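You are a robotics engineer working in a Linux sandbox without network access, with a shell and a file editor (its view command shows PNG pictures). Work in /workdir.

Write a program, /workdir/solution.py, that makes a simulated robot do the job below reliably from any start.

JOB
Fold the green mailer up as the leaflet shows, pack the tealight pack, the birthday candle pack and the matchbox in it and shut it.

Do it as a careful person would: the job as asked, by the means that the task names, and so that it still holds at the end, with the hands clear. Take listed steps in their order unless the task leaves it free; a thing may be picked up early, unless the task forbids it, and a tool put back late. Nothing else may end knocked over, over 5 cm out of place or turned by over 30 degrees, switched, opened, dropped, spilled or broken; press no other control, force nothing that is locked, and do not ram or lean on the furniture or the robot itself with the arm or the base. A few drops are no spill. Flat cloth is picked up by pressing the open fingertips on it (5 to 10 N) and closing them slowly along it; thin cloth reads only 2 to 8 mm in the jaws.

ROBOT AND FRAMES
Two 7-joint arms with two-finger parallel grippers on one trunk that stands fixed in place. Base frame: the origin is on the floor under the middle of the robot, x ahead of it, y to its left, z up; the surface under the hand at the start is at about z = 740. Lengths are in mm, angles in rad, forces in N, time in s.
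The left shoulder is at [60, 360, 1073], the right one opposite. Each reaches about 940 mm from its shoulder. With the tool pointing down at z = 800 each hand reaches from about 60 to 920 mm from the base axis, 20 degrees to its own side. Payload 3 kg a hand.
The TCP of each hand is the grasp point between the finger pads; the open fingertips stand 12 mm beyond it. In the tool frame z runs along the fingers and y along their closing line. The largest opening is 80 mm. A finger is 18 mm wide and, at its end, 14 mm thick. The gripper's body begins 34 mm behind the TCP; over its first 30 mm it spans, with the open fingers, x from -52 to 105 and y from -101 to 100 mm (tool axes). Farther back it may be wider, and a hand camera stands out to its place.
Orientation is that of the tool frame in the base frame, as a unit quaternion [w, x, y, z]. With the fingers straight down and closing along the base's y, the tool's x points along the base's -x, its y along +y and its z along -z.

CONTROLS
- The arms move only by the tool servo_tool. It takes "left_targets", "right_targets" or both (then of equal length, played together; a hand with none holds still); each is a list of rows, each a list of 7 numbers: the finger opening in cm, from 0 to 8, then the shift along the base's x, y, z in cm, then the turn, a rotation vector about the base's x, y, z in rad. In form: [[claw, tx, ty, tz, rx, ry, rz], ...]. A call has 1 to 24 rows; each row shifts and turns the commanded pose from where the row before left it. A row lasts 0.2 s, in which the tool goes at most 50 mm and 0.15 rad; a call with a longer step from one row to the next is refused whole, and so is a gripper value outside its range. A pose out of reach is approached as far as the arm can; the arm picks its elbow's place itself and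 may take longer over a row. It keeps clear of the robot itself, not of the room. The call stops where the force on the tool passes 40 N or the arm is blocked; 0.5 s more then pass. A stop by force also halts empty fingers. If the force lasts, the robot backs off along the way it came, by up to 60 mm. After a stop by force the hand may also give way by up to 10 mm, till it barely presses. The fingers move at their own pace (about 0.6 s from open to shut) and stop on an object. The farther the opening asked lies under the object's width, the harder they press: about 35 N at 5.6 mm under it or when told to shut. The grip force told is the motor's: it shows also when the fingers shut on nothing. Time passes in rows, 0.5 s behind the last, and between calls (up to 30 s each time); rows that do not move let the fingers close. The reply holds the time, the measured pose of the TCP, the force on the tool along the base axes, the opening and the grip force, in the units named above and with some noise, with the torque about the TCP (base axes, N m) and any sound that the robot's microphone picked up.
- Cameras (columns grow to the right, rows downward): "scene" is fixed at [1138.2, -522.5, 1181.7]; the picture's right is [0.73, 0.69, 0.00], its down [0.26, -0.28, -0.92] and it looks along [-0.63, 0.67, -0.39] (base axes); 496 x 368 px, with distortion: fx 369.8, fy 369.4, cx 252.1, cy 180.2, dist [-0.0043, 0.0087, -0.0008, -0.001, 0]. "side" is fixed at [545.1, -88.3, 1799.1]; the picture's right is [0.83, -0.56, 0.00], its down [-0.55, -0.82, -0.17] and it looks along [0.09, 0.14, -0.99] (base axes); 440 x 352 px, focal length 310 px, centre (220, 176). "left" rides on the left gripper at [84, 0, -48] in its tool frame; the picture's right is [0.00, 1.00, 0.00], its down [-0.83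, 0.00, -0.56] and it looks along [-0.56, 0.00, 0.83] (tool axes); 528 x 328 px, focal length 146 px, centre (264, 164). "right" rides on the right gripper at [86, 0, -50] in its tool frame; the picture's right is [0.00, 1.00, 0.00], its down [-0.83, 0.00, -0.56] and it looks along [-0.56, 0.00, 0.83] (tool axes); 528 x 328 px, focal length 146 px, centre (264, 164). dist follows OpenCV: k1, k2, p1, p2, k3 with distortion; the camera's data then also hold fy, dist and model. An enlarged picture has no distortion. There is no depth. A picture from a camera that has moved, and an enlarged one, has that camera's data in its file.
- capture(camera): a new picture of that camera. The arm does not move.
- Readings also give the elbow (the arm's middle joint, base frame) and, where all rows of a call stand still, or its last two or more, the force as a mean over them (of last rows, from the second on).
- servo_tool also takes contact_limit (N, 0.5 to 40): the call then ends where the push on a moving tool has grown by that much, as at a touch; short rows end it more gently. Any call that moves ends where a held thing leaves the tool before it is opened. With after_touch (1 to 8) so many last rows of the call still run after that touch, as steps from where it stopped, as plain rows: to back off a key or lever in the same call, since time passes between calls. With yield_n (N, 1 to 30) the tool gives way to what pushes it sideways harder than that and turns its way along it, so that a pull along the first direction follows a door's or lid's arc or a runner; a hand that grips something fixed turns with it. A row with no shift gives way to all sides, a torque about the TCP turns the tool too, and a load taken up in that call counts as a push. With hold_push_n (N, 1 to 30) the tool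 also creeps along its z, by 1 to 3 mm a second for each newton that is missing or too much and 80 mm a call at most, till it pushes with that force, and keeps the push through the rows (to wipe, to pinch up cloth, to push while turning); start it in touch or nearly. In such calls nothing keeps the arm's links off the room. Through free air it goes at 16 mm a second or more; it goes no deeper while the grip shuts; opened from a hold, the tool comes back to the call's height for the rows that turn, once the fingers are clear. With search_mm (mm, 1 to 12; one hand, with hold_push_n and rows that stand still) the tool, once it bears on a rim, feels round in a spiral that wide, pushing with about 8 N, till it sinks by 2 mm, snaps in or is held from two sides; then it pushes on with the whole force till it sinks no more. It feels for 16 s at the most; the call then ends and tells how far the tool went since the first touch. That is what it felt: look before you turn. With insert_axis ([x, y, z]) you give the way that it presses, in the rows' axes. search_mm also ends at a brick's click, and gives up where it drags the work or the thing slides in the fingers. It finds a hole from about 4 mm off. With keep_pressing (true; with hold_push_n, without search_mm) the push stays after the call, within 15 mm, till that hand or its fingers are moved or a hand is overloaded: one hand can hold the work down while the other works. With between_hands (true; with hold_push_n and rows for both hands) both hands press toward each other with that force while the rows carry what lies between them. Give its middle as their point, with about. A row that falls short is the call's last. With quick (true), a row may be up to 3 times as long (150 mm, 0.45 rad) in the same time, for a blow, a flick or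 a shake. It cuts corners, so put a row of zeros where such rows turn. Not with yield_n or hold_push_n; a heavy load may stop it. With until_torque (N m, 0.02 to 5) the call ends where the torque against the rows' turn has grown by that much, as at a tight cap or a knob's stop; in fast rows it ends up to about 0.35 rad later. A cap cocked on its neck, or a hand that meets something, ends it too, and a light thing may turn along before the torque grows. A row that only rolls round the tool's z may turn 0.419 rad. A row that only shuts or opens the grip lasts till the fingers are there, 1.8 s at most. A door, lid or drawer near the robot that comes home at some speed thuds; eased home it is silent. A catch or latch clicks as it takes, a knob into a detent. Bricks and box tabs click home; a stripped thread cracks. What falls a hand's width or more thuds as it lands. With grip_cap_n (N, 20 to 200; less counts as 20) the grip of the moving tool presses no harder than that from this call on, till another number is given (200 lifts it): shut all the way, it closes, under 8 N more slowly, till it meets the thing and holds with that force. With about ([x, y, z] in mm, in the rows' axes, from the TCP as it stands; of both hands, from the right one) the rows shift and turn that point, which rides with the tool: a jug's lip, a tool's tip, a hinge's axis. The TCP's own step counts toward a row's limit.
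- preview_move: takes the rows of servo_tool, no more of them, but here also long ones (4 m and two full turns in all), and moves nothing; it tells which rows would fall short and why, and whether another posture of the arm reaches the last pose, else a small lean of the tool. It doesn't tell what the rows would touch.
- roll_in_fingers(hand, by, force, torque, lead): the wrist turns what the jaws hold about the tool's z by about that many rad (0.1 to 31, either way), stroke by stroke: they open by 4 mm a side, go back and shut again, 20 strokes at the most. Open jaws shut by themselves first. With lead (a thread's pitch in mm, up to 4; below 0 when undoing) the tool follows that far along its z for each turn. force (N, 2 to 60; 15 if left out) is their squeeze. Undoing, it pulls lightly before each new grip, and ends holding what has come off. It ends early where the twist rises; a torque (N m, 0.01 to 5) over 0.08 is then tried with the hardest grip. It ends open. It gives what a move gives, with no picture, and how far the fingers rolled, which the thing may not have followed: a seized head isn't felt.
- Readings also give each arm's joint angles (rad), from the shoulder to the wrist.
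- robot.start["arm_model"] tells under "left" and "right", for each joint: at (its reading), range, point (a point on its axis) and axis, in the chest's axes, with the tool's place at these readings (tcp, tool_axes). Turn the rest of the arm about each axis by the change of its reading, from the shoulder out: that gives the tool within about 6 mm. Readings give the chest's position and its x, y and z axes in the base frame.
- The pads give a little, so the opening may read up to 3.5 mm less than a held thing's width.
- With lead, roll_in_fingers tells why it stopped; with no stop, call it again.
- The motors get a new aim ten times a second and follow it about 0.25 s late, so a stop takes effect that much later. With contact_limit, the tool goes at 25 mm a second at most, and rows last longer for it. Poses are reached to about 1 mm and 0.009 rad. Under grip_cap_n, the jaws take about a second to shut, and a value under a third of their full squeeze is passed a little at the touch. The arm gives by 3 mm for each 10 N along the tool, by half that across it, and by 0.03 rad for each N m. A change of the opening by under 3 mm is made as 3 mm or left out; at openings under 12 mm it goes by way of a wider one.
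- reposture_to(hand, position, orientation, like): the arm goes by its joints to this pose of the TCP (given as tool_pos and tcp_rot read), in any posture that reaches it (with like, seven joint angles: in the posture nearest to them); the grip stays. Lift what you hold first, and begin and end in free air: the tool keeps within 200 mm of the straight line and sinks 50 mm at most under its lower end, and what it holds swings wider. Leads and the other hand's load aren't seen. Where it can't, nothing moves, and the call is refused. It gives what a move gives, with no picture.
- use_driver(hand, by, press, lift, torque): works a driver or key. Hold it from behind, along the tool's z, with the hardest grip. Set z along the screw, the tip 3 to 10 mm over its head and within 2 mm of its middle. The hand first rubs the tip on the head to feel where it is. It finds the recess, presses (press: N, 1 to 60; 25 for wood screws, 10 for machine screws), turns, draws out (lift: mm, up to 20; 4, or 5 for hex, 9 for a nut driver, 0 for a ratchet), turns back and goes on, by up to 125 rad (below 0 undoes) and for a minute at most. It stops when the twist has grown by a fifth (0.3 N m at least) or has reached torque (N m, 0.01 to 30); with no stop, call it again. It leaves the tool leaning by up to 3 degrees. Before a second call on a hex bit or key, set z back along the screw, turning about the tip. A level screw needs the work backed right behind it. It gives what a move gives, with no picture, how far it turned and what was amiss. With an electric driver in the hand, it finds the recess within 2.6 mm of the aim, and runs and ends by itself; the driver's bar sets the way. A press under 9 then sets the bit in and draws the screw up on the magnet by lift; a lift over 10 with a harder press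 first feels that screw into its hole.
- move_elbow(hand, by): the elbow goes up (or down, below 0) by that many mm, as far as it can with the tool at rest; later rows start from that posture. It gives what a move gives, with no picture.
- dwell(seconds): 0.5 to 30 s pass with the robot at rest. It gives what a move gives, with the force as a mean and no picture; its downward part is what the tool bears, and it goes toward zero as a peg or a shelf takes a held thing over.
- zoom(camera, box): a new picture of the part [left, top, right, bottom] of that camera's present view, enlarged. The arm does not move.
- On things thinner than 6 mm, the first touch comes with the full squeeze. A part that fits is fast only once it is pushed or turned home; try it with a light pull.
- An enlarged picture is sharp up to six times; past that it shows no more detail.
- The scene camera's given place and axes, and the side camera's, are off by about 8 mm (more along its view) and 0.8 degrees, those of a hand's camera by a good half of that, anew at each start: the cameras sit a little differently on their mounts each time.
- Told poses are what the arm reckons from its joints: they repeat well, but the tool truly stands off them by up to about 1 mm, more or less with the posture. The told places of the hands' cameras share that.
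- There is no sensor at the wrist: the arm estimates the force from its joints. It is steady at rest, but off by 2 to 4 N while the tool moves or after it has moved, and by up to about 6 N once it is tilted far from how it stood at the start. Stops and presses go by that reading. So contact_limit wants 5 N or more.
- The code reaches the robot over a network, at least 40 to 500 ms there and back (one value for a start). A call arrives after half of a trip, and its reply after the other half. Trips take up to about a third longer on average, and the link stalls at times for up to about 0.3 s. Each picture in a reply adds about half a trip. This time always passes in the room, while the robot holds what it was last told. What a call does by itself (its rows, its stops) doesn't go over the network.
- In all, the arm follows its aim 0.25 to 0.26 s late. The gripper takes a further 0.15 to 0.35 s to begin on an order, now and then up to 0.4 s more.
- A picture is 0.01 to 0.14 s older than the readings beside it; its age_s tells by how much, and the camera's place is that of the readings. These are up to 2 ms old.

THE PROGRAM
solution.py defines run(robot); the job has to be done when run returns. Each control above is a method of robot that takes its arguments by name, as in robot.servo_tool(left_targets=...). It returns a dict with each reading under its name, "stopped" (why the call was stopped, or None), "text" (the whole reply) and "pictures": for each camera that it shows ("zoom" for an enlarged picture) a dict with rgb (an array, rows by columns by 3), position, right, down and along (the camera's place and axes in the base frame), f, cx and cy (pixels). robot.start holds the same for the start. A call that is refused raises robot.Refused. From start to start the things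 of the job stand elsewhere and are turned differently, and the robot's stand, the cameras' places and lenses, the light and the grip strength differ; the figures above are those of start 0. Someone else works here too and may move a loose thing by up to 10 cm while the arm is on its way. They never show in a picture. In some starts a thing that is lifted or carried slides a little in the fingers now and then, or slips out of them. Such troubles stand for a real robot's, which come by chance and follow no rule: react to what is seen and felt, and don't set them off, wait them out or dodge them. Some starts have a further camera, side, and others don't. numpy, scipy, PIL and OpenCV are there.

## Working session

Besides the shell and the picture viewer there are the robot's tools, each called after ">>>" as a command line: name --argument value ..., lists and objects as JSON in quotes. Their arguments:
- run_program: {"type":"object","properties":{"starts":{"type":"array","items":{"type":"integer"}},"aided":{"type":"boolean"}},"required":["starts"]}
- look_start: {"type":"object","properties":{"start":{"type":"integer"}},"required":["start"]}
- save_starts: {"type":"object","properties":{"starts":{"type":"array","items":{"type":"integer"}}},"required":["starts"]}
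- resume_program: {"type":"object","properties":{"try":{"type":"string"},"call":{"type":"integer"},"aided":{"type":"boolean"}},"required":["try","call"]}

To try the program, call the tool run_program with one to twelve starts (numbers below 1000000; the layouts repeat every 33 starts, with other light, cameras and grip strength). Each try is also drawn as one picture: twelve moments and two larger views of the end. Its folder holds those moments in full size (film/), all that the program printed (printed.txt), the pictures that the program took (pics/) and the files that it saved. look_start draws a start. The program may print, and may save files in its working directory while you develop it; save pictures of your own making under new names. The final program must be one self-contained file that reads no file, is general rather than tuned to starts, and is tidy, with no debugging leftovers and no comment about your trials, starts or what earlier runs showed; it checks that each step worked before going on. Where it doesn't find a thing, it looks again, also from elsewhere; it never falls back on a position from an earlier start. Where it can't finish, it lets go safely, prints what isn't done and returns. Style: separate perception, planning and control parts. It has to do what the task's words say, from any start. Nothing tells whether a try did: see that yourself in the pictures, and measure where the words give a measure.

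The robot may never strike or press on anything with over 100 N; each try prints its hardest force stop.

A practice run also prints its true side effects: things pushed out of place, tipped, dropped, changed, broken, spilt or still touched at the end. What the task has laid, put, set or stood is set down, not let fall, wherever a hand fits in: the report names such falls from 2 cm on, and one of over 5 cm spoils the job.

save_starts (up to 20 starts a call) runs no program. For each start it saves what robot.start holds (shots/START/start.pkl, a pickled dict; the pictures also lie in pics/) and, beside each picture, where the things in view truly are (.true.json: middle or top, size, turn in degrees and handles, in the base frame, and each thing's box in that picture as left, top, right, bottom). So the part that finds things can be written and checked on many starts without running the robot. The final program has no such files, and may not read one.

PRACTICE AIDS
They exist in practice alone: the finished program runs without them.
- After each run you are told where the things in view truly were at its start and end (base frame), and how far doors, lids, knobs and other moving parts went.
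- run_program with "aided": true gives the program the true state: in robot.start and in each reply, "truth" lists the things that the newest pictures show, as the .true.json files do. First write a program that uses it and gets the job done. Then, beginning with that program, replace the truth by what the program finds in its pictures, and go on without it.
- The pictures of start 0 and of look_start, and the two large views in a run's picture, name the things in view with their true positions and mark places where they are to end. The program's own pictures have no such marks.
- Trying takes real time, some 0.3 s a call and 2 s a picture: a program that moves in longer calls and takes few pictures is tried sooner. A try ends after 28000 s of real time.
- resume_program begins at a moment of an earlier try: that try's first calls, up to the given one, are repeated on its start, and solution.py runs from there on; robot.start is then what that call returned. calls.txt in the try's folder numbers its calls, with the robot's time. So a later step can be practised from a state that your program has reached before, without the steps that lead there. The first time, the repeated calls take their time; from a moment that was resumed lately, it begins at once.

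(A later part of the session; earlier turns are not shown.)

```bash
cd /workdir && cat src/e_steps.py
```

```text
# ------------------------------------- planning: the steps and where to do them

Step = namedtuple("Step", "name scripts result done pack slot", defaults=(None, None, None))
SLOTS = dict(zip(PACKS, ((-24, 3, CARD), (24, 3, CARD), (24, -4, CARD + PACKS[1].size[2]))))
SHOULDERS = np.array([(60.0, 360.0), (60.0, -360.0)])
EASY_REACH, FULL_REACH = 750.0, 800.0
ROBOT_STAND = np.array([(165.0, y, TABLE_Z) for y in range(-520, 521, 15)])
FAIR_SCORE, GOOD_SCORE = 0.4, 0.6
PLACES_TRIED = 60
MARGINS = (16.0, 6.0)


class World(namedtuple("World", "mailer packs packed table fixed")):
    """The state of the mailer, of each pack outside it, and in its own frame of each pack within it;
    the table's outline, and points all over the things that must stay where they are."""

    @property
    def frame(self):
        return frame_of(self.mailer)

    @property
    def place(self):
        return np.array([self.mailer[key] for key in ("x", "y", "yaw")])

    def changed(self, changes):
        return self._replace(mailer={**self.mailer, **changes})

    def placed(self, place):
        return self.changed(dict(zip(("x", "y", "yaw"), place)))

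    def lies_as_in(self, other):
        """Whether the mailer and the packs on the table lie as they do in another world."""
        return same_place(self.mailer, other.mailer, 6, 3) and all(
            pack in other.packs and same_place(state, other.packs[pack], 7, 360) for pack, state in self.packs.items())

    def without(self, *packs):
        return self._replace(packs={pack: state for pack, state in self.packs.items() if pack not in packs})

    def with_pack(self, pack, state):
        """The world with a pack seen in this state, on the table or in the box."""
        T = np.linalg.inv(self.frame) @ frame_of(state)
        packed = {other: there for other, there in self.packed.items() if other != pack}
        if state["z"] > 0:
            there = {"x": T[0, 3], "y": T[1, 3], "z": T[2, 3], "yaw": yaw_of(T)}
            return self.without(pack)._replace(packed={**packed, pack: there})
        return self._replace(packs={**self.packs, pack: state}, packed=packed)

    def pack_areas(self, pack):
        """Where a pack may lie: the corners of an area, a test for its points, and the height there."""
        def within(cells):
            return inside(apply(self.frame, at_height(rectangle(-80, 80, -57, 57), 0))[:, :2], cells)

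        def free(cells):
            apart = spatial.cKDTree(np.vstack([self.fixed, ROBOT_STAND])[:, :2]).query(cells, distance_upper_bound=20)[0] > 20
            return apart & (inside(self.table, cells) > 0) & (within(cells) < -25)

        def upon(other, there):
            top = apply(self.frame @ on_table(there["x"], there["y"], there["yaw"]), at_height(footprint(other.size), 0))
            return lambda cells: (within(cells) > 12) & (inside(top[:, :2], cells) > -8), there["z"] + other.size[2]

        areas = [(*WORKSPACE, free, 0.0)]
        if all(is_latched(self.mailer, side) for side in "+-"):
            floors = [(lambda cells: within(cells) > 12, CARD)] + [upon(*item) for item in self.packed.items() if item[0] != pack]
            areas += [(self.place[:2] - 160, self.place[:2] + 160, *floor) for floor in floors]
        return areas

    def origin(self, pack):
        """A pack's frame in the mailer frame."""
        return np.linalg.inv(self.frame) @ frame_of(self.packs[pack])

    def room(self, *more):
        points = [self.fixed, ROBOT_STAND, *more] + [pack_points(pack, state) for pack, state in self.packs.items()]
        return Room(self.table, spatial.cKDTree(np.vstack(points)))


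def pack_points(pack, state):
    rim = along_outline(footprint(pack.size), 6)
    top = np.vstack([rim, within_outline(footprint(pack.size), 12)])
    return apply(frame_of(state), np.vstack([at_height(rim, 2), at_height(top, pack.size[2])]))


def front_steps():
    return [Step("stand the front wall up", lambda world: fold_front(world.mailer), {"front": 85}, lambda f: f["front"] > 70)]


def back_steps(side):
    wing = "wing" + side
    return [Step("stand a wing up", lambda world: stand_wing(side), {wing: 63}, lambda f: f[wing] > 45 or f["back"] > 25),
            Step("stand the back wall up", lambda world: fold_back(side, world.mailer), {"back": 79, "lid": -11, wing: 47},
                 lambda f: f["back"] > 60)]


def side_steps(side, folds):
    outer, top, inner, wing = (name + side for name in ("outer", "top", "inner", "wing"))
    first = not latched_folds(folds)

    def ear_step(wall):
        ear = wall + "_ear" + side
        brushed = {wing: max(folds[wing], 72)} if wall == "back" and folds[wing] > 30 else {}
        return Step(f"turn the {ear} in", lambda world: fold_ear(wall, side, world.mailer, first), {ear: 78, **brushed},
                    lambda f: f[ear] > 35 or f[outer] > 30)

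    rolled = {**side_folds(side), "front": 89, "back": 89}
    return [ear_step("back"), ear_step("front"),
            Step(f"raise the side{side}", lambda world: raise_side(side, world.mailer), {outer: 45, top: 12, inner: 33},
                 lambda f: f[outer] > 30),
            Step(f"roll the side{side} in", lambda world: roll_side(side, world.mailer, first), rolled,
                 lambda f: is_latched(f, side))]


def pack_step(pack):
    return Step("pack the " + pack.name, lambda world: stow(pack.size, world.origin(pack), SLOTS[pack], world.mailer), {},
                lambda f: False, pack, SLOTS[pack])


def lid_steps():
    def wing_step(side):
        return Step(f"fold the wing{side}", lambda world: fold_wing(side, world.mailer), {"wing" + side: 89},
                    lambda f: f["wing" + side] > 83 or f["tuck"] > 42)

    return [wing_step("+"), wing_step("-"),
            Step("fold the tuck flap", lambda world: bend_tuck(world.mailer), {"tuck": 68, "lid": -19}, lambda f: f["tuck"] > 42),
            Step("shut the lid", lambda world: shut_lid(world.mailer), {"lid": 91, "tuck": 89},
                 lambda f: f["lid"] > 80 and f["tuck"] > 70)]


def undone(world, steps):
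    return [step for step in steps if not step.done(world.mailer)]


def is_begun(folds, side):
    return any(step.done(folds) for step in side_steps(side, folds))


def next_stage(world):
    """The ways to go on: lists of steps, each to be done without moving the mailer in between."""
    folds = world.mailer
    floor = [pack for pack in PACKS[:2] if pack in world.packs]
    # A wing that stands up is in the way of the working hand, so its side is left to the last.
    free_sides = [side for side in "+-" if folds["wing" + side] < 30 or is_begun(folds, side)]
    for choices in ([front_steps()], [back_steps(side) for side in "+-"],
                    [side_steps(side, folds) for side in free_sides], [side_steps(side, folds) for side in "+-"],
                    [[pack_step(pack)] for pack in floor or world.packs], [lid_steps()]):
        ways = list(filter(None, (undone(world, steps) for steps in choices)))
        if ways:
            return [way for way in ways if len(way) == min(map(len, ways))]
    return []


def has_handle(folds):
    return folds["front"] > 40 or max(folds["wing+"], folds["wing-"]) > 45


def reach_of(points):
    return np.linalg.norm(np.asarray(points)[..., None, :2] - SHOULDERS, axis=-1).min(-1)


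Layout = namedtuple("Layout", "way legs plans score")


class Arranger:
    """Finds where the mailer must lie for the next steps, how to slide it there, and where to put packs aside."""

    def __init__(self, planner, world, now):
        self.planner, self.world, self.now = planner, world, now
        self.room = world.room()
        self.card = mailer_points(world.mailer)
        self.card = self.card[self.card[:, 2] < 270]
        self.feet = at_height(rectangle(-80, 80, -50, 50) + [(0, 130 if world.mailer["back"] < 45 else 0)], 0)
        self.margins = np.minimum(self.margins_at(world.place) - 2, MARGINS)

    def margins_at(self, place):
        """The mailer's distance from other things and from the table's edge."""
        frame = on_table(*place)
        return np.array([self.room.obstacles.query(apply(frame, self.card), distance_upper_bound=40)[0].min(),
                         inside(self.world.table, apply(frame, self.feet)).min()])

    def free(self, place, margins=MARGINS):
        return (self.margins_at(place) >= margins).all()

    def passable(self, way):
        """Whether a way is free; where it begins close to a thing, it has to part from it at once."""
        return all(self.free(way[i], (max(self.margins[0], min(4 * i, 11)), self.margins[1])) for i in reversed(range(len(way))))

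    def places(self):
        """Places for the mailer, the most promising first: ahead of the robot with the lid away from it, and near."""
        grid = np.array(list(itertools.product(range(410, 690, 25), range(-330, 331, 30), range(-170, 11, 12))), float)
        askew = wrap(grid[:, 2] + 90 - np.degrees(np.arctan2(grid[:, 1], grid[:, 0])))
        away = np.linalg.norm(grid[:, :2] - self.world.place[:2], axis=1)
        cost = ((np.hypot(grid[:, 0], grid[:, 1]) - 570) / 50) ** 2 + (grid[:, 1] / 110) ** 2 + (askew / 20) ** 2 + away / 100
        spacing, tried = np.array([40, 45, 18]), np.zeros((0, 3))
        for place in grid[np.argsort(cost)[:2500]]:
            if not (np.abs(tried - place) < spacing).all(1).any() and self.free(place):
                tried = np.vstack([tried, place])
                yield place

    def slideways(self, goal):
        """Free ways for the mailer to a place, as rows of places."""
        start = self.world.place
        turned = wrap(goal[2] - start[2])
        for angle in (turned, turned - math.copysign(360, turned))[:2 if abs(turned) > 100 else 1]:
            change = np.array([*(goal - start)[:2], angle])
            for shifted, part, aside in itertools.product((0.5, 0.1, 0.9), (0.5, 0.1, 0.9), (0, 50, -50)):
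                stops = [start, start + change * (shifted, shifted, part) + (aside, aside / 2, 0), start + change]
                way = np.vstack([np.linspace(a, b, 2 + int(np.linalg.norm((b - a) / (15, 15, 4))))[1:]
                                 for a, b in zip(stops, stops[1:])])
                if self.passable(way):
                    yield way
                    break

    def legs(self, way):
        """The way cut into parts that one grip each can do, or None."""
        for count in (1, 2, 3, 4):
            legs, world = np.array_split(way, count), self.world
            for leg in legs:
                if not len(leg) or not self.planner.choose(slide_step("", leg).scripts(world), world.frame, self.room, self.now, 0.3):
                    break
                world = world.placed(leg[-1])
            else:
                return legs
        return None

    def plans_at(self, steps, place, wanted):
        """Plans for all steps with the mailer at a place, or None where one scores no more than wanted."""
        world, plans = self.world.placed(place), []
        for step in steps:
            plan = self.planner.choose(step.scripts(world), world.frame, world.without(step.pack).room(), self.now, GOOD_SCORE)
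            if not plan or plan.score <= wanted:
                return None
            plans.append(plan)
            world = world.changed(step.result)
        return plans

    def layout(self, ways):
        """The first good layout for one of the ways to go on, else the best of those tried, or None."""
        best = None
        elsewhere = itertools.islice(self.places(), PLACES_TRIED if has_handle(self.world.mailer) else 0)
        for i, place in enumerate(itertools.chain([self.world.place], elsewhere)):
            for way in ways:
                plans = self.plans_at(way, place, best.score + 0.1 * bool(i) if best else 0.0)
                legs = plans and next(filter(None, map(self.legs, self.slideways(place))), None) if i else []
                if plans and legs is not None:
                    best = Layout(way, legs, plans, min(plan.score for plan in plans))
                    if best.score > (GOOD_SCORE if i else FAIR_SCORE):
                        return best
        return best

    def taken_by(self, layout):
        """Points that the mailer and the hands pass close over the table in a layout."""
        places = np.vstack([self.world.place] + layout.legs)
        balls = np.vstack([plan.script.balls for plan in layout.plans])
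        low = balls[balls[:, 2] - balls[:, 3] < 25, :3] * (1, 1, 0)
        return np.vstack([apply(on_table(*place), self.card) for place in places] + [apply(on_table(*places[-1]), low)])


def slide_step(name, leg):
    def scripts(world):
        load = [pack_points(pack, there) - UP * TABLE_Z for pack, there in world.packed.items()]
        return slide(world.mailer, [np.linalg.inv(world.frame) @ on_table(*place) for place in leg], load)

    return Step("slide the mailer to " + name, scripts, dict(zip(("x", "y", "yaw"), leg[-1])))


def free_spots(world, pack, taken):
    """Spots for a pack within easy reach and off the points taken, the nearest first,
    and for each whether the pack can be drawn there over the table."""
    others, card = world.without(pack), apply(world.frame, mailer_points(world.mailer))
    here = frame_of(world.packs[pack])[:2, 3]
    near, busy = others.room(card).obstacles, others.room(card, taken).obstacles
    spots = here + within_outline(rectangle(-360, 360, -360, 360), 20)
    spots = spots[(inside(world.table, spots) > 45) & (reach_of(spots) < EASY_REACH) & (reach_of(spots) > 400)]
    points = pack_points(pack, world.packs[pack])[::2] - (*here, 0)
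    gaps = busy.query(points + at_height(spots, 0)[:, None], distance_upper_bound=60)[0].min(1)
    order = np.argsort(np.linalg.norm(spots - here, axis=1) - 8 * np.minimum(gaps, 42))
    least = min(8.0, near.query(points + (*here, 0))[0].min() - 1)
    found = []
    for spot in spots[order][gaps[order] > 26]:
        if len(found) < 4 and all(np.linalg.norm(spot - other) > 50 for other, _ in found):
            way = at_height(np.linspace(here, spot, 12), 0)
            found.append((spot, near.query(points + way[:, None])[0].min() > least))
    return found


def removal_step(pack, taken=None):
    """Moves a pack off the points taken or, without those, to where it is easy to take."""
    def scripts(world):
        state, origin = world.packs[pack], world.origin(pack)
        surroundings = apply(world.frame, at_height(within_outline(rectangle(-165, 165, -130, 190), 15), 2))
        headings = [math.degrees(math.atan2(y - state["y"], x - state["x"])) - world.mailer["yaw"] for x, y in SHOULDERS]
        for spot, clear in free_spots(world, pack, surroundings if taken is None else taken):
            goal = np.linalg.inv(world.frame) @ on_table(*spot, state["yaw"])
            if reach_of(frame_of(state)[:3, 3]) < FULL_REACH:
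                yield from set_aside(pack.size, origin, goal, world.mailer)
            if clear:
                yield from drag(pack.size, origin, goal[:3, 3] - origin[:3, 3], headings, world.mailer)

    return Step("move the " + pack.name, scripts, {}, pack=pack)


def next_step(planner, world, now):
    """What to do next: a step of the job, or one that makes room for it; None when all is done."""
    ways = next_stage(world)
    if not ways:
        return None
    arranger = Arranger(planner, world, now)
    wanted = [way[0].pack for way in ways if way[0].pack]
    far = [pack for pack in wanted if reach_of(frame_of(world.packs[pack])[:3, 3]) > FULL_REACH]
    near = [way for way in ways if way[0].pack not in far]
    layout = arranger.layout(near) if near else None
    if (not layout or layout.score < GOOD_SCORE) and not has_handle(world.mailer):
        handle = arranger.layout([back_steps(side)[:1] for side in "+-"])
        layout = max(filter(None, (layout, handle)), key=lambda option: option.score, default=None)
    if not layout or layout.score < FAIR_SCORE:
        spare = [pack for pack in world.packs if pack not in wanted]
        roomy = Arranger(planner, world.without(*spare), now).layout(near) if near and spare else None
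        removals = [] if layout else [removal_step(pack) for pack in wanted]
        if roomy and (not layout or roomy.score > layout.score + 0.1):
            taken = arranger.taken_by(roomy)
            tree = spatial.cKDTree(taken)
            spare.sort(key=lambda pack: tree.query(pack_points(pack, world.packs[pack]))[0].min())
            removals = [removal_step(pack, taken) for pack in spare] + removals
        layout = next(filter(None, (arranger.layout([[step]]) for step in removals)), layout)
    if not layout:
        raise Failure("found no way to " + ways[0][0].name)
    return slide_step(layout.way[0].name, layout.legs[0]) if layout.legs else layout.way[0]
```

```bash
cd /workdir && cat src/f_control.py src/g_job.py
```

```text
# ------------------------------------------------------------------ control

ROWS_PER_CALL = 24
ROW_TURN = 0.14


class Control:
    """Turns paths of poses into the robot's calls and keeps track of the hands' aims."""

    def __init__(self, robot):
        self.robot = robot
        self.readings = robot.start
        self.aim = {hand: self.measured(hand) for hand in HANDS}
        self.grip, self.caps = FIRM, dict.fromkeys(HANDS, FIRM)
        self.clicks = 0

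    def measured(self, hand):
        w, x, y, z = self.readings[hand + "_tcp_rot"]
        return Pose(np.array(self.readings[hand + "_tool_pos"], float),
                    Rotation.from_quat([x, y, z, w]).as_matrix(), float(self.readings[hand + "_width"]))

    def joints(self):
        return {hand: np.array(self.readings[hand + "_joint angles"], float) for hand in HANDS}

    def force(self, hand):
        return np.array(self.readings[hand + "_ft_force"], float)

    def call(self, name, **arguments):
        try:
            reply = getattr(self.robot, name)(**arguments)
        except self.robot.Refused as refusal:
            raise Refusal(f"{name} was refused: {refusal}") from refusal
        if "left_tool_pos" in reply:
            self.readings = reply
        self.clicks += str(reply.get("heard")).count("click")
        return reply

    def resync(self, hands):
        for hand in hands:
            self.aim[hand] = self.measured(hand).opened(self.aim[hand].w)

    def follow(self, paths, step=45.0, rest=0, carrying=False, **options):
        """Plays paths of poses. Returns True where it ended early, at a touch that was asked for."""
        steps = subdivide({hand: [self.aim[hand]] + list(path) for hand, path in paths.items()}, step, ROW_TURN)
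        steps = {hand: path + path[-1:] * rest for hand, path in steps.items()}
        interruptions, jolted = 0, False
        while any(steps.values()):
            stopped = self.servo({hand: self.rows(hand, path[:ROWS_PER_CALL]) for hand, path in steps.items()}, **options)
            if not stopped:
                steps = {hand: path[ROWS_PER_CALL:] for hand, path in steps.items()}
                continue
            if "as much as was asked" in stopped and not jolted:
                self.resync(paths)
                return True
            aims = dict(self.aim)
            self.resync(HANDS)
            interruptions += 1
            if "passed its limit" in stopped and not jolted and "contact_limit" not in options:
                jolted, options = True, {**options, "contact_limit": 22.0}
            elif carrying or "left the tool" not in stopped or interruptions > 4:
                raise Failure("a move was stopped: " + stopped.partition("(the readings")[0])
            # Card that springs from between the fingers or against them is no harm: both hands take up their aims again.
            row = re.search(r"row (\d+)", stopped)
            done = int(row.group(1)) - 1 if row else 0
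            remaining = {hand: steps[hand][done:] if hand in steps else [aims[hand]] for hand in HANDS}
            steps = subdivide({hand: [self.aim[hand]] + path for hand, path in remaining.items()}, step, ROW_TURN)
        for hand in paths:
            if self.measured(hand).steps_to(self.aim[hand], 16, 0.1) > 1:
                self.resync([hand])
                raise Failure(f"the {hand} hand fell short of its aim")
        return False

    def press(self, hand, w, newtons, rest):
        """Presses along the tool with a steady force, with the jaws at the opening w."""
        stopped = self.servo({hand: [[w / 10, 0, 0, 0, 0, 0, 0]] * (rest + 1)}, hold_push_n=newtons, keep_pressing=True)
        self.aim[hand] = self.measured(hand).opened(w)
        if stopped and "left the tool" not in stopped:
            raise Failure("a press was stopped: " + stopped)

    def servo(self, rows, **options):
        if any(self.caps[hand] != self.grip for hand in rows):
            options["grip_cap_n"] = self.grip
            self.caps.update(dict.fromkeys(rows, self.grip))
        return self.call("servo_tool", **{hand + "_targets": r for hand, r in rows.items()}, **options)["stopped"]

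    def rows(self, hand, poses):
        rows = []
        for pose in poses:
            vector = Rotation.from_matrix(pose.R @ self.aim[hand].R.T).as_rotvec()
            rows.append([float(v) for v in (pose.w / 10, *(pose.p - self.aim[hand].p) / 10, *vector)])
            self.aim[hand] = pose
        return rows

    def let_go(self):
        """Opens the jaws, draws each low hand back along its fingers and lifts it to cruising height."""
        self.resync(HANDS)
        for hand in HANDS:
            pose = self.measured(hand)
            if lowest_point(pose) > TABLE_Z + CRUISE - 20:
                continue
            opened = pose.moved(UP * 2).opened(min(max(pose.w + 8, 30), 80))
            back = opened.backed(45).moved(UP * 10)
            high = back.moved(UP * max(0.0, TABLE_Z + CRUISE - lowest_point(back)))
            for goal, options in ((opened, {"rest": 4}), (back, {"step": 12}), (high, {"step": 25})):
                try:
                    self.follow({hand: [goal]}, **options)
                except Failure as failure:
                    print(f"While letting go: {failure}.")

    def dwell(self, seconds):
        self.call("dwell", seconds=seconds)

    def go_by_joints(self, hand, pose, q):
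        x, y, z, w = Rotation.from_matrix(pose.R).as_quat()
        reply = self.call("reposture_to", hand=hand, position=pose.p.tolist(),
                          orientation=[float(v) for v in (w, x, y, z)], like=q.tolist())
        self.resync([hand])
        if reply["stopped"]:
            raise Failure("a change of posture was stopped: " + reply["stopped"])

    def picture(self, camera, box=None):
        if box is None:
            return self.call("capture", camera=camera)["pictures"][camera]
        return self.call("zoom", camera=camera, box=[int(v) for v in box])["pictures"]["zoom"]


class Eyes:
    """Takes pictures, and keeps what is known of each camera: its error and the table's hue in it."""

    def __init__(self, control, arms):
        self.control, self.arms = control, arms
        self.first = {camera: View(camera, picture) for camera, picture in control.readings["pictures"].items()}
        self.first_poses = {hand: control.measured(hand) for hand in HANDS}
        self.errors, self.tints = {}, {}

    def bodies(self):
        joints = self.control.joints()
        return np.vstack([self.arms[hand].body(joints[hand], self.control.measured(hand)) for hand in HANDS])

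    def adjusted(self, view):
        view = view.corrected(camera_error(self.errors, view.camera))
        view.tint = self.tints.get(view.camera, view.tint)
        return view

    def take(self, camera, box=None):
        return self.adjusted(View(camera, self.control.picture(camera, box)).behind(self.bodies()))

    def framing(self, camera, points):
        """The part of a camera's present view that shows the points, or None where it shows too few of them."""
        view = copy.copy(self.first[camera])
        if camera in HANDS:
            then, now = self.first_poses[camera], self.control.measured(camera)
            R = now.R @ then.R.T
            view.position, view.axes = now.p + R @ (view.position - then.p), view.axes @ R.T
        pixels = view.project(points)
        shown = pixels[sample(view.behind(self.bodies()).free, pixels[None])[0] > 0.5]
        if len(shown) < 0.2 * len(points):
            return None
        part = np.clip((np.ptp(shown, axis=0) / view.size).max() * 1.1, 1 / 6, 1)
        size = np.round(view.size * part)
        corner = np.clip(np.round((shown.min(0) + shown.max(0) - size) / 2), 0, view.size - size)
        return [*corner, *(corner + size)]

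    def look(self, points, margin, cameras=None):
        """Enlarged views of some points and a margin round them."""
        points = np.vstack([points[::1 + len(points) // 60] + d for d in np.vstack([np.eye(3), -np.eye(3)[:2]]) * margin])
        boxes = {camera: self.framing(camera, points) for camera in cameras or self.first}
        return [self.take(camera, box) for camera, box in boxes.items() if box]

    def look_round(self, cameras=None):
        return [self.take(camera) for camera in cameras or self.first]

    def learn_tints(self, views, blank):
        for camera in self.first:
            tint = table_tint([view for view in views if view.camera == camera], blank)
            if tint is not None:
                self.tints[camera] = tint
        for view in views:
            view.tint = self.tints.get(view.camera, view.tint)


# ------------------------------------------------------------------ the job

BEARINGS = ((0, 15), (-100, 0), (100, 0))
SEARCH_SPOTS = ((650, 0), (600, -350), (600, 350), (450, -550), (450, 550))
ATTEMPTS, ROUTES_TRIED, MOST_STEPS = 6, 4, 80


class Job:
    def __init__(self, robot):
        self.arms = {hand: Arm(robot.start, hand) for hand in HANDS}
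        self.control = Control(robot)
        self.planner = Planner(self.arms)
        self.eyes = Eyes(self.control, self.arms)
        self.world, self.false_alarm = None, False

    def run(self):
        self.survey()
        attempts = Counter()
        for _ in range(MOST_STEPS):
            step = next_step(self.planner, self.world, self.control.joints())
            if step is None:
                return
            attempts[step.name] += 1
            if attempts[step.name] > ATTEMPTS * (2 if "x" in step.result else 1):
                raise Failure("could not " + step.name)
            self.perform(step)
        raise Failure("the job takes too many steps")

    # -- looking

    def travel(self, route):
        """Follows a route as far as the robot takes it, and tells whether that was to its end."""
        for hand, q in route:
            try:
                self.control.go_by_joints(hand, self.arms[hand].pose(q), q)
            except Refusal:
                self.planner.refused[hand].append(q)
                return False
        return True

    def vantages(self, targets, bearings=BEARINGS):
        """Brings a hand's camera over the targets, in turn from several sides; yields that hand each time."""
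        for target, (bearing, tilt), hand in itertools.product(targets, bearings, HANDS):
            route = self.planner.vantage(hand, target, bearing, tilt, self.control.joints())
            if route is not None and self.travel(route):
                yield hand

    def rough_blank(self):
        views = []
        for _ in itertools.chain([None], self.vantages(SEARCH_SPOTS, BEARINGS[:1])):
            views += self.eyes.look_round()
            self.eyes.learn_tints(views, None)
            score, blank = find_blank(views)
            if score > SURE_BLANK:
                return {**dict.fromkeys(FOLDS, 0.0), **blank}, views
        raise Failure("the mailer is not to be seen")

    def survey(self):
        """Finds all things, and calibrates the cameras on the flat blank."""
        blank, wide = self.rough_blank()
        card = apply(frame_of(blank), mailer_points(blank))
        close = self.eyes.look(card, 30)
        for hand in self.vantages([apply(frame_of(blank), (0, 70, 0))]):
            wide += self.eyes.look_round([hand])
            close += self.eyes.look(card, 30, [hand])
        self.travel(self.planner.route(self.control.joints(), {hand: self.planner.parks[hand][0] for hand in HANDS}) or [])
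        fixed_cameras = [camera for camera in self.eyes.first if camera not in HANDS]
        wide += self.eyes.look_round(fixed_cameras)
        close += self.eyes.look(card, 30, fixed_cameras)
        self.eyes.learn_tints(wide + close, blank)
        found = calibrate(close, blank)
        if found.agreement < SURE_FIT:
            raise Failure("the pictures of the mailer do not agree")
        self.eyes.errors = found.state
        blank, wide = {name: found.state[name] for name in blank}, [self.eyes.adjusted(view) for view in wide]
        self.world = World(blank, {}, {}, find_table(wide, blank), np.zeros((0, 3)))
        for pack in PACKS:
            self.locate_pack(pack, wide)
        outlines = [apply(frame_of(state), at_height(footprint(pack.size), 0))[:, :2] for pack, state in self.world.packs.items()]
        self.world = self.world._replace(fixed=np.vstack([find_leaflet(wide), find_cloth(wide, self.world.table, outlines)]))

    def locate_mailer(self, changes):
        """Reads the mailer's state, which should have undergone these changes; looks from elsewhere till it is sure."""
        before, expected = self.world.mailer, self.world.changed(changes).mailer
        card = np.vstack([apply(frame_of(state), mailer_points(state)) for state in (before, expected)])
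        views = self.eyes.look(card, 30)
        best = read_mailer(views, before, expected)
        if not is_sure(best):
            for hand in itertools.islice(self.vantages([frame_of(expected)[:3, 3]]), 4):
                views += self.eyes.look(card, 110, [hand, "scene"])
                best = read_mailer(views, before, expected, wide=True)
                if is_sure(best):
                    break
        if best.agreement < FAIR_FIT:
            raise Failure("the mailer's state is not to be made out")
        self.world = self.world.changed(best.state)

    def locate_pack(self, pack, views=None):
        """Finds a pack on the table or in the box; looks from elsewhere till it is seen."""
        mailer = self.world.mailer
        last = [frame_of(state)[:3, 3] for state in (mailer, self.world.packs.get(pack)) if state]
        views = views or self.eyes.look_round()
        for hand in itertools.chain([None], self.vantages(last + list(SEARCH_SPOTS), BEARINGS[:2])):
            views = views + (self.eyes.look_round([hand]) if hand else [])
            score, state = max((find_pack(pack, past_mailer(views, mailer, area[-1] + pack.size[2]), *area)
                                for area in self.world.pack_areas(pack)), key=lambda found: found[0])
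            if score > SURE_PACK:
                views = past_mailer(self.eyes.look(pack_points(pack, state), 25) + views, mailer, state["z"] + pack.size[2])
                self.world = self.world.with_pack(pack, fit_pack(pack, views, state).state)
                return
        raise Failure(f"the {pack.name} is not to be seen")

    def watch_packs(self):
        """Locates anew each pack on the table that shows up somewhere else than it was."""
        views = self.eyes.look_round() if self.world.packs else []
        for pack, state in self.world.packs.items():
            if has_moved(pack, past_mailer(views, self.world.mailer, pack.size[2]), state):
                self.locate_pack(pack)

    # -- acting

    def perform(self, step):
        """Does a step and looks at what came of it."""
        world = self.world
        for _ in range(ROUTES_TRIED):
            plan = self.planner.choose(step.scripts(world), world.frame, world.without(step.pack).room(), self.control.joints())
            if plan and self.travel(plan.route):
                break
        else:
            print(f"The arms find no way to {step.name} from here.")
            return
        player, alarm = Player(self.control, self.eyes, world, step, plan), False
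        try:
            player.play(wary=not self.false_alarm)
        except Failure as failure:
            print(f"Trying to {step.name}: {failure}.")
            player.withdraw(failure)
            alarm = isinstance(failure, Misplaced)
        self.locate_mailer({} if alarm else step.result)
        if step.pack:
            self.locate_pack(step.pack)
        self.watch_packs()
        self.false_alarm = alarm and self.world.lies_as_in(world)


def is_sure(found):
    return found.agreement > SURE_FIT and max(found.spread["x"], found.spread["y"]) < 1.5


class Player:
    """Plays a plan, with a look wherever a move's cue asks for one."""

    def __init__(self, control, eyes, world, step, plan):
        self.control, self.eyes, self.world, self.step, self.plan = control, eyes, world, step, plan
        self.hand = plan.hands["work"]
        self.correction = np.eye(4)
        self.trail, self.load, self.taken_at, self.wary = [], None, 0, True

    def follow(self, paths, **options):
        frame = self.correction @ self.world.frame
        paths = {self.plan.hands[role]: [pose.under(frame) for pose in path] for role, path in paths.items() if path}
        self.trail.append({hand: [self.control.aim[hand]] + path[:-1] for hand, path in paths.items()})
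        return self.control.follow(paths, **options)

    def play(self, wary):
        script, self.wary = self.plan.script, wary
        self.control.grip = FIRM
        self.follow({role: path[:1] for role, path in script.paths.items()}, rest=2)
        self.trail, self.control.clicks = [], 0
        cues = {"aim": self.aim, "lifted": self.lifted, "check load": self.check_load}
        for move in script.moves:
            if move.spare and self.control.clicks >= TABS:
                continue
            self.play_move(move)
            if move.cue:
                cues[move.cue]()
            elif move is script.moves[0] and not self.step.pack:
                self.check_mailer()
        self.follow({role: path[-1:] for role, path in script.paths.items()})

    def play_move(self, move):
        control = self.control
        control.grip = move.grip
        if move.push:
            control.press(self.hand, move.work[0].w, move.push, move.rest)
        elif self.follow({"work": move.work, "hold": move.hold}, step=move.step, rest=move.rest, carrying=bool(move.width),
                         **({"contact_limit": move.limit} if move.limit else {})):
            goal = move.work[-1].under(self.correction @ self.world.frame)
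            if np.linalg.norm(goal.p - control.measured(self.hand).p) > 5:
                raise Failure("the hand met something")
        if move.width and not self.holds(move.width):
            raise Failure("the jaws do not hold what they should")
        if move.dwell:
            control.dwell(move.dwell)

    def holds(self, width):
        return -4.5 < self.control.measured(self.hand).w - width < 3.0

    def check_mailer(self):
        """Makes sure that nobody has moved the mailer while the hands were on their way."""
        state = self.world.mailer
        views = self.eyes.look(apply(self.world.frame, mailer_points(state)), 60)
        _, seen = scan(MAILER, state, places_near(state, 100, 30, 10), views)
        if self.wary and not same_place(seen, state, 15, 7):
            raise Misplaced("the mailer has moved")

    def aim(self):
        """Corrects the next moves by where the pack is seen from close by."""
        pack, state = self.step.pack, self.world.packs[self.step.pack]
        views = past_mailer(self.eyes.look(pack_points(pack, state), 50), self.world.mailer, pack.size[2])
        seen = recheck_pack(pack, views, state)
        if seen is None and self.wary:
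            raise Misplaced(f"the {pack.name} has moved")
        self.correction = frame_of(seen or state) @ np.linalg.inv(frame_of(state))

    def lifted(self):
        """Notes where the pack is in the jaws."""
        taking = self.trail[-1][self.hand][0]
        self.load = np.linalg.inv(rigid(taking.R, taking.p)) @ self.correction @ frame_of(self.world.packs[self.step.pack])
        self.correction, self.taken_at = np.eye(4), len(self.trail) - 1

    def check_load(self):
        """Corrects the next moves by how far the pack has slid in the jaws."""
        self.check_mailer()
        pack, pose = self.step.pack, self.control.measured(self.hand)
        T = rigid(pose.R, pose.p) @ self.load
        state = {"x": T[0, 3], "y": T[1, 3], "z": T[2, 3] - TABLE_Z, "yaw": yaw_of(T)}
        views = past_mailer(self.eyes.look(pack_points(pack, state), 20), self.world.mailer, state["z"] + pack.size[2])
        found = fit_pack(pack, views, state, {"x": 6, "y": 6, "z": 3, "pitch": 6})
        if found.agreement > FAIR_FIT:
            along = heading(state["yaw"])
            self.correction = rigid(p=along * (along @ (T[:3, 3] - frame_of(found.state)[:3, 3])))

    def retrace(self, trail, **options):
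        for paths in trail[::-1]:
            self.control.follow({hand: path[::-1] for hand, path in paths.items()}, step=20, **options)

    def withdraw(self, failure):
        """Takes the hands away after a failure; a pack that is still held goes back to where it lay."""
        try:
            if self.load is not None and self.holds(self.step.pack.size[1]):
                self.retrace(self.trail[self.taken_at:], carrying=True)
            elif isinstance(failure, Misplaced):
                self.retrace(self.trail)
        except Failure as another:
            print(f"On the way back: {another}.")
        self.control.let_go()


def unfinished(world):
    if world is None:
        return ["fold the mailer", "pack it", "shut it"]
    steps = (front_steps() + back_steps("+")[1:] + side_steps("+", world.mailer) + side_steps("-", world.mailer)
             + [pack_step(pack) for pack in PACKS if pack not in world.packed] + lid_steps())
    return [step.name for step in steps if not step.done(world.mailer)]


def run(robot):
    job = Job(robot)
    try:
        job.run()
    except Failure as failure:
        job.control.let_go()
        print(f"Stopped: {failure}. Still to do: {', '.join(unfinished(job.world))}.")
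    else:
        print("The mailer is folded, packed and shut.")
```

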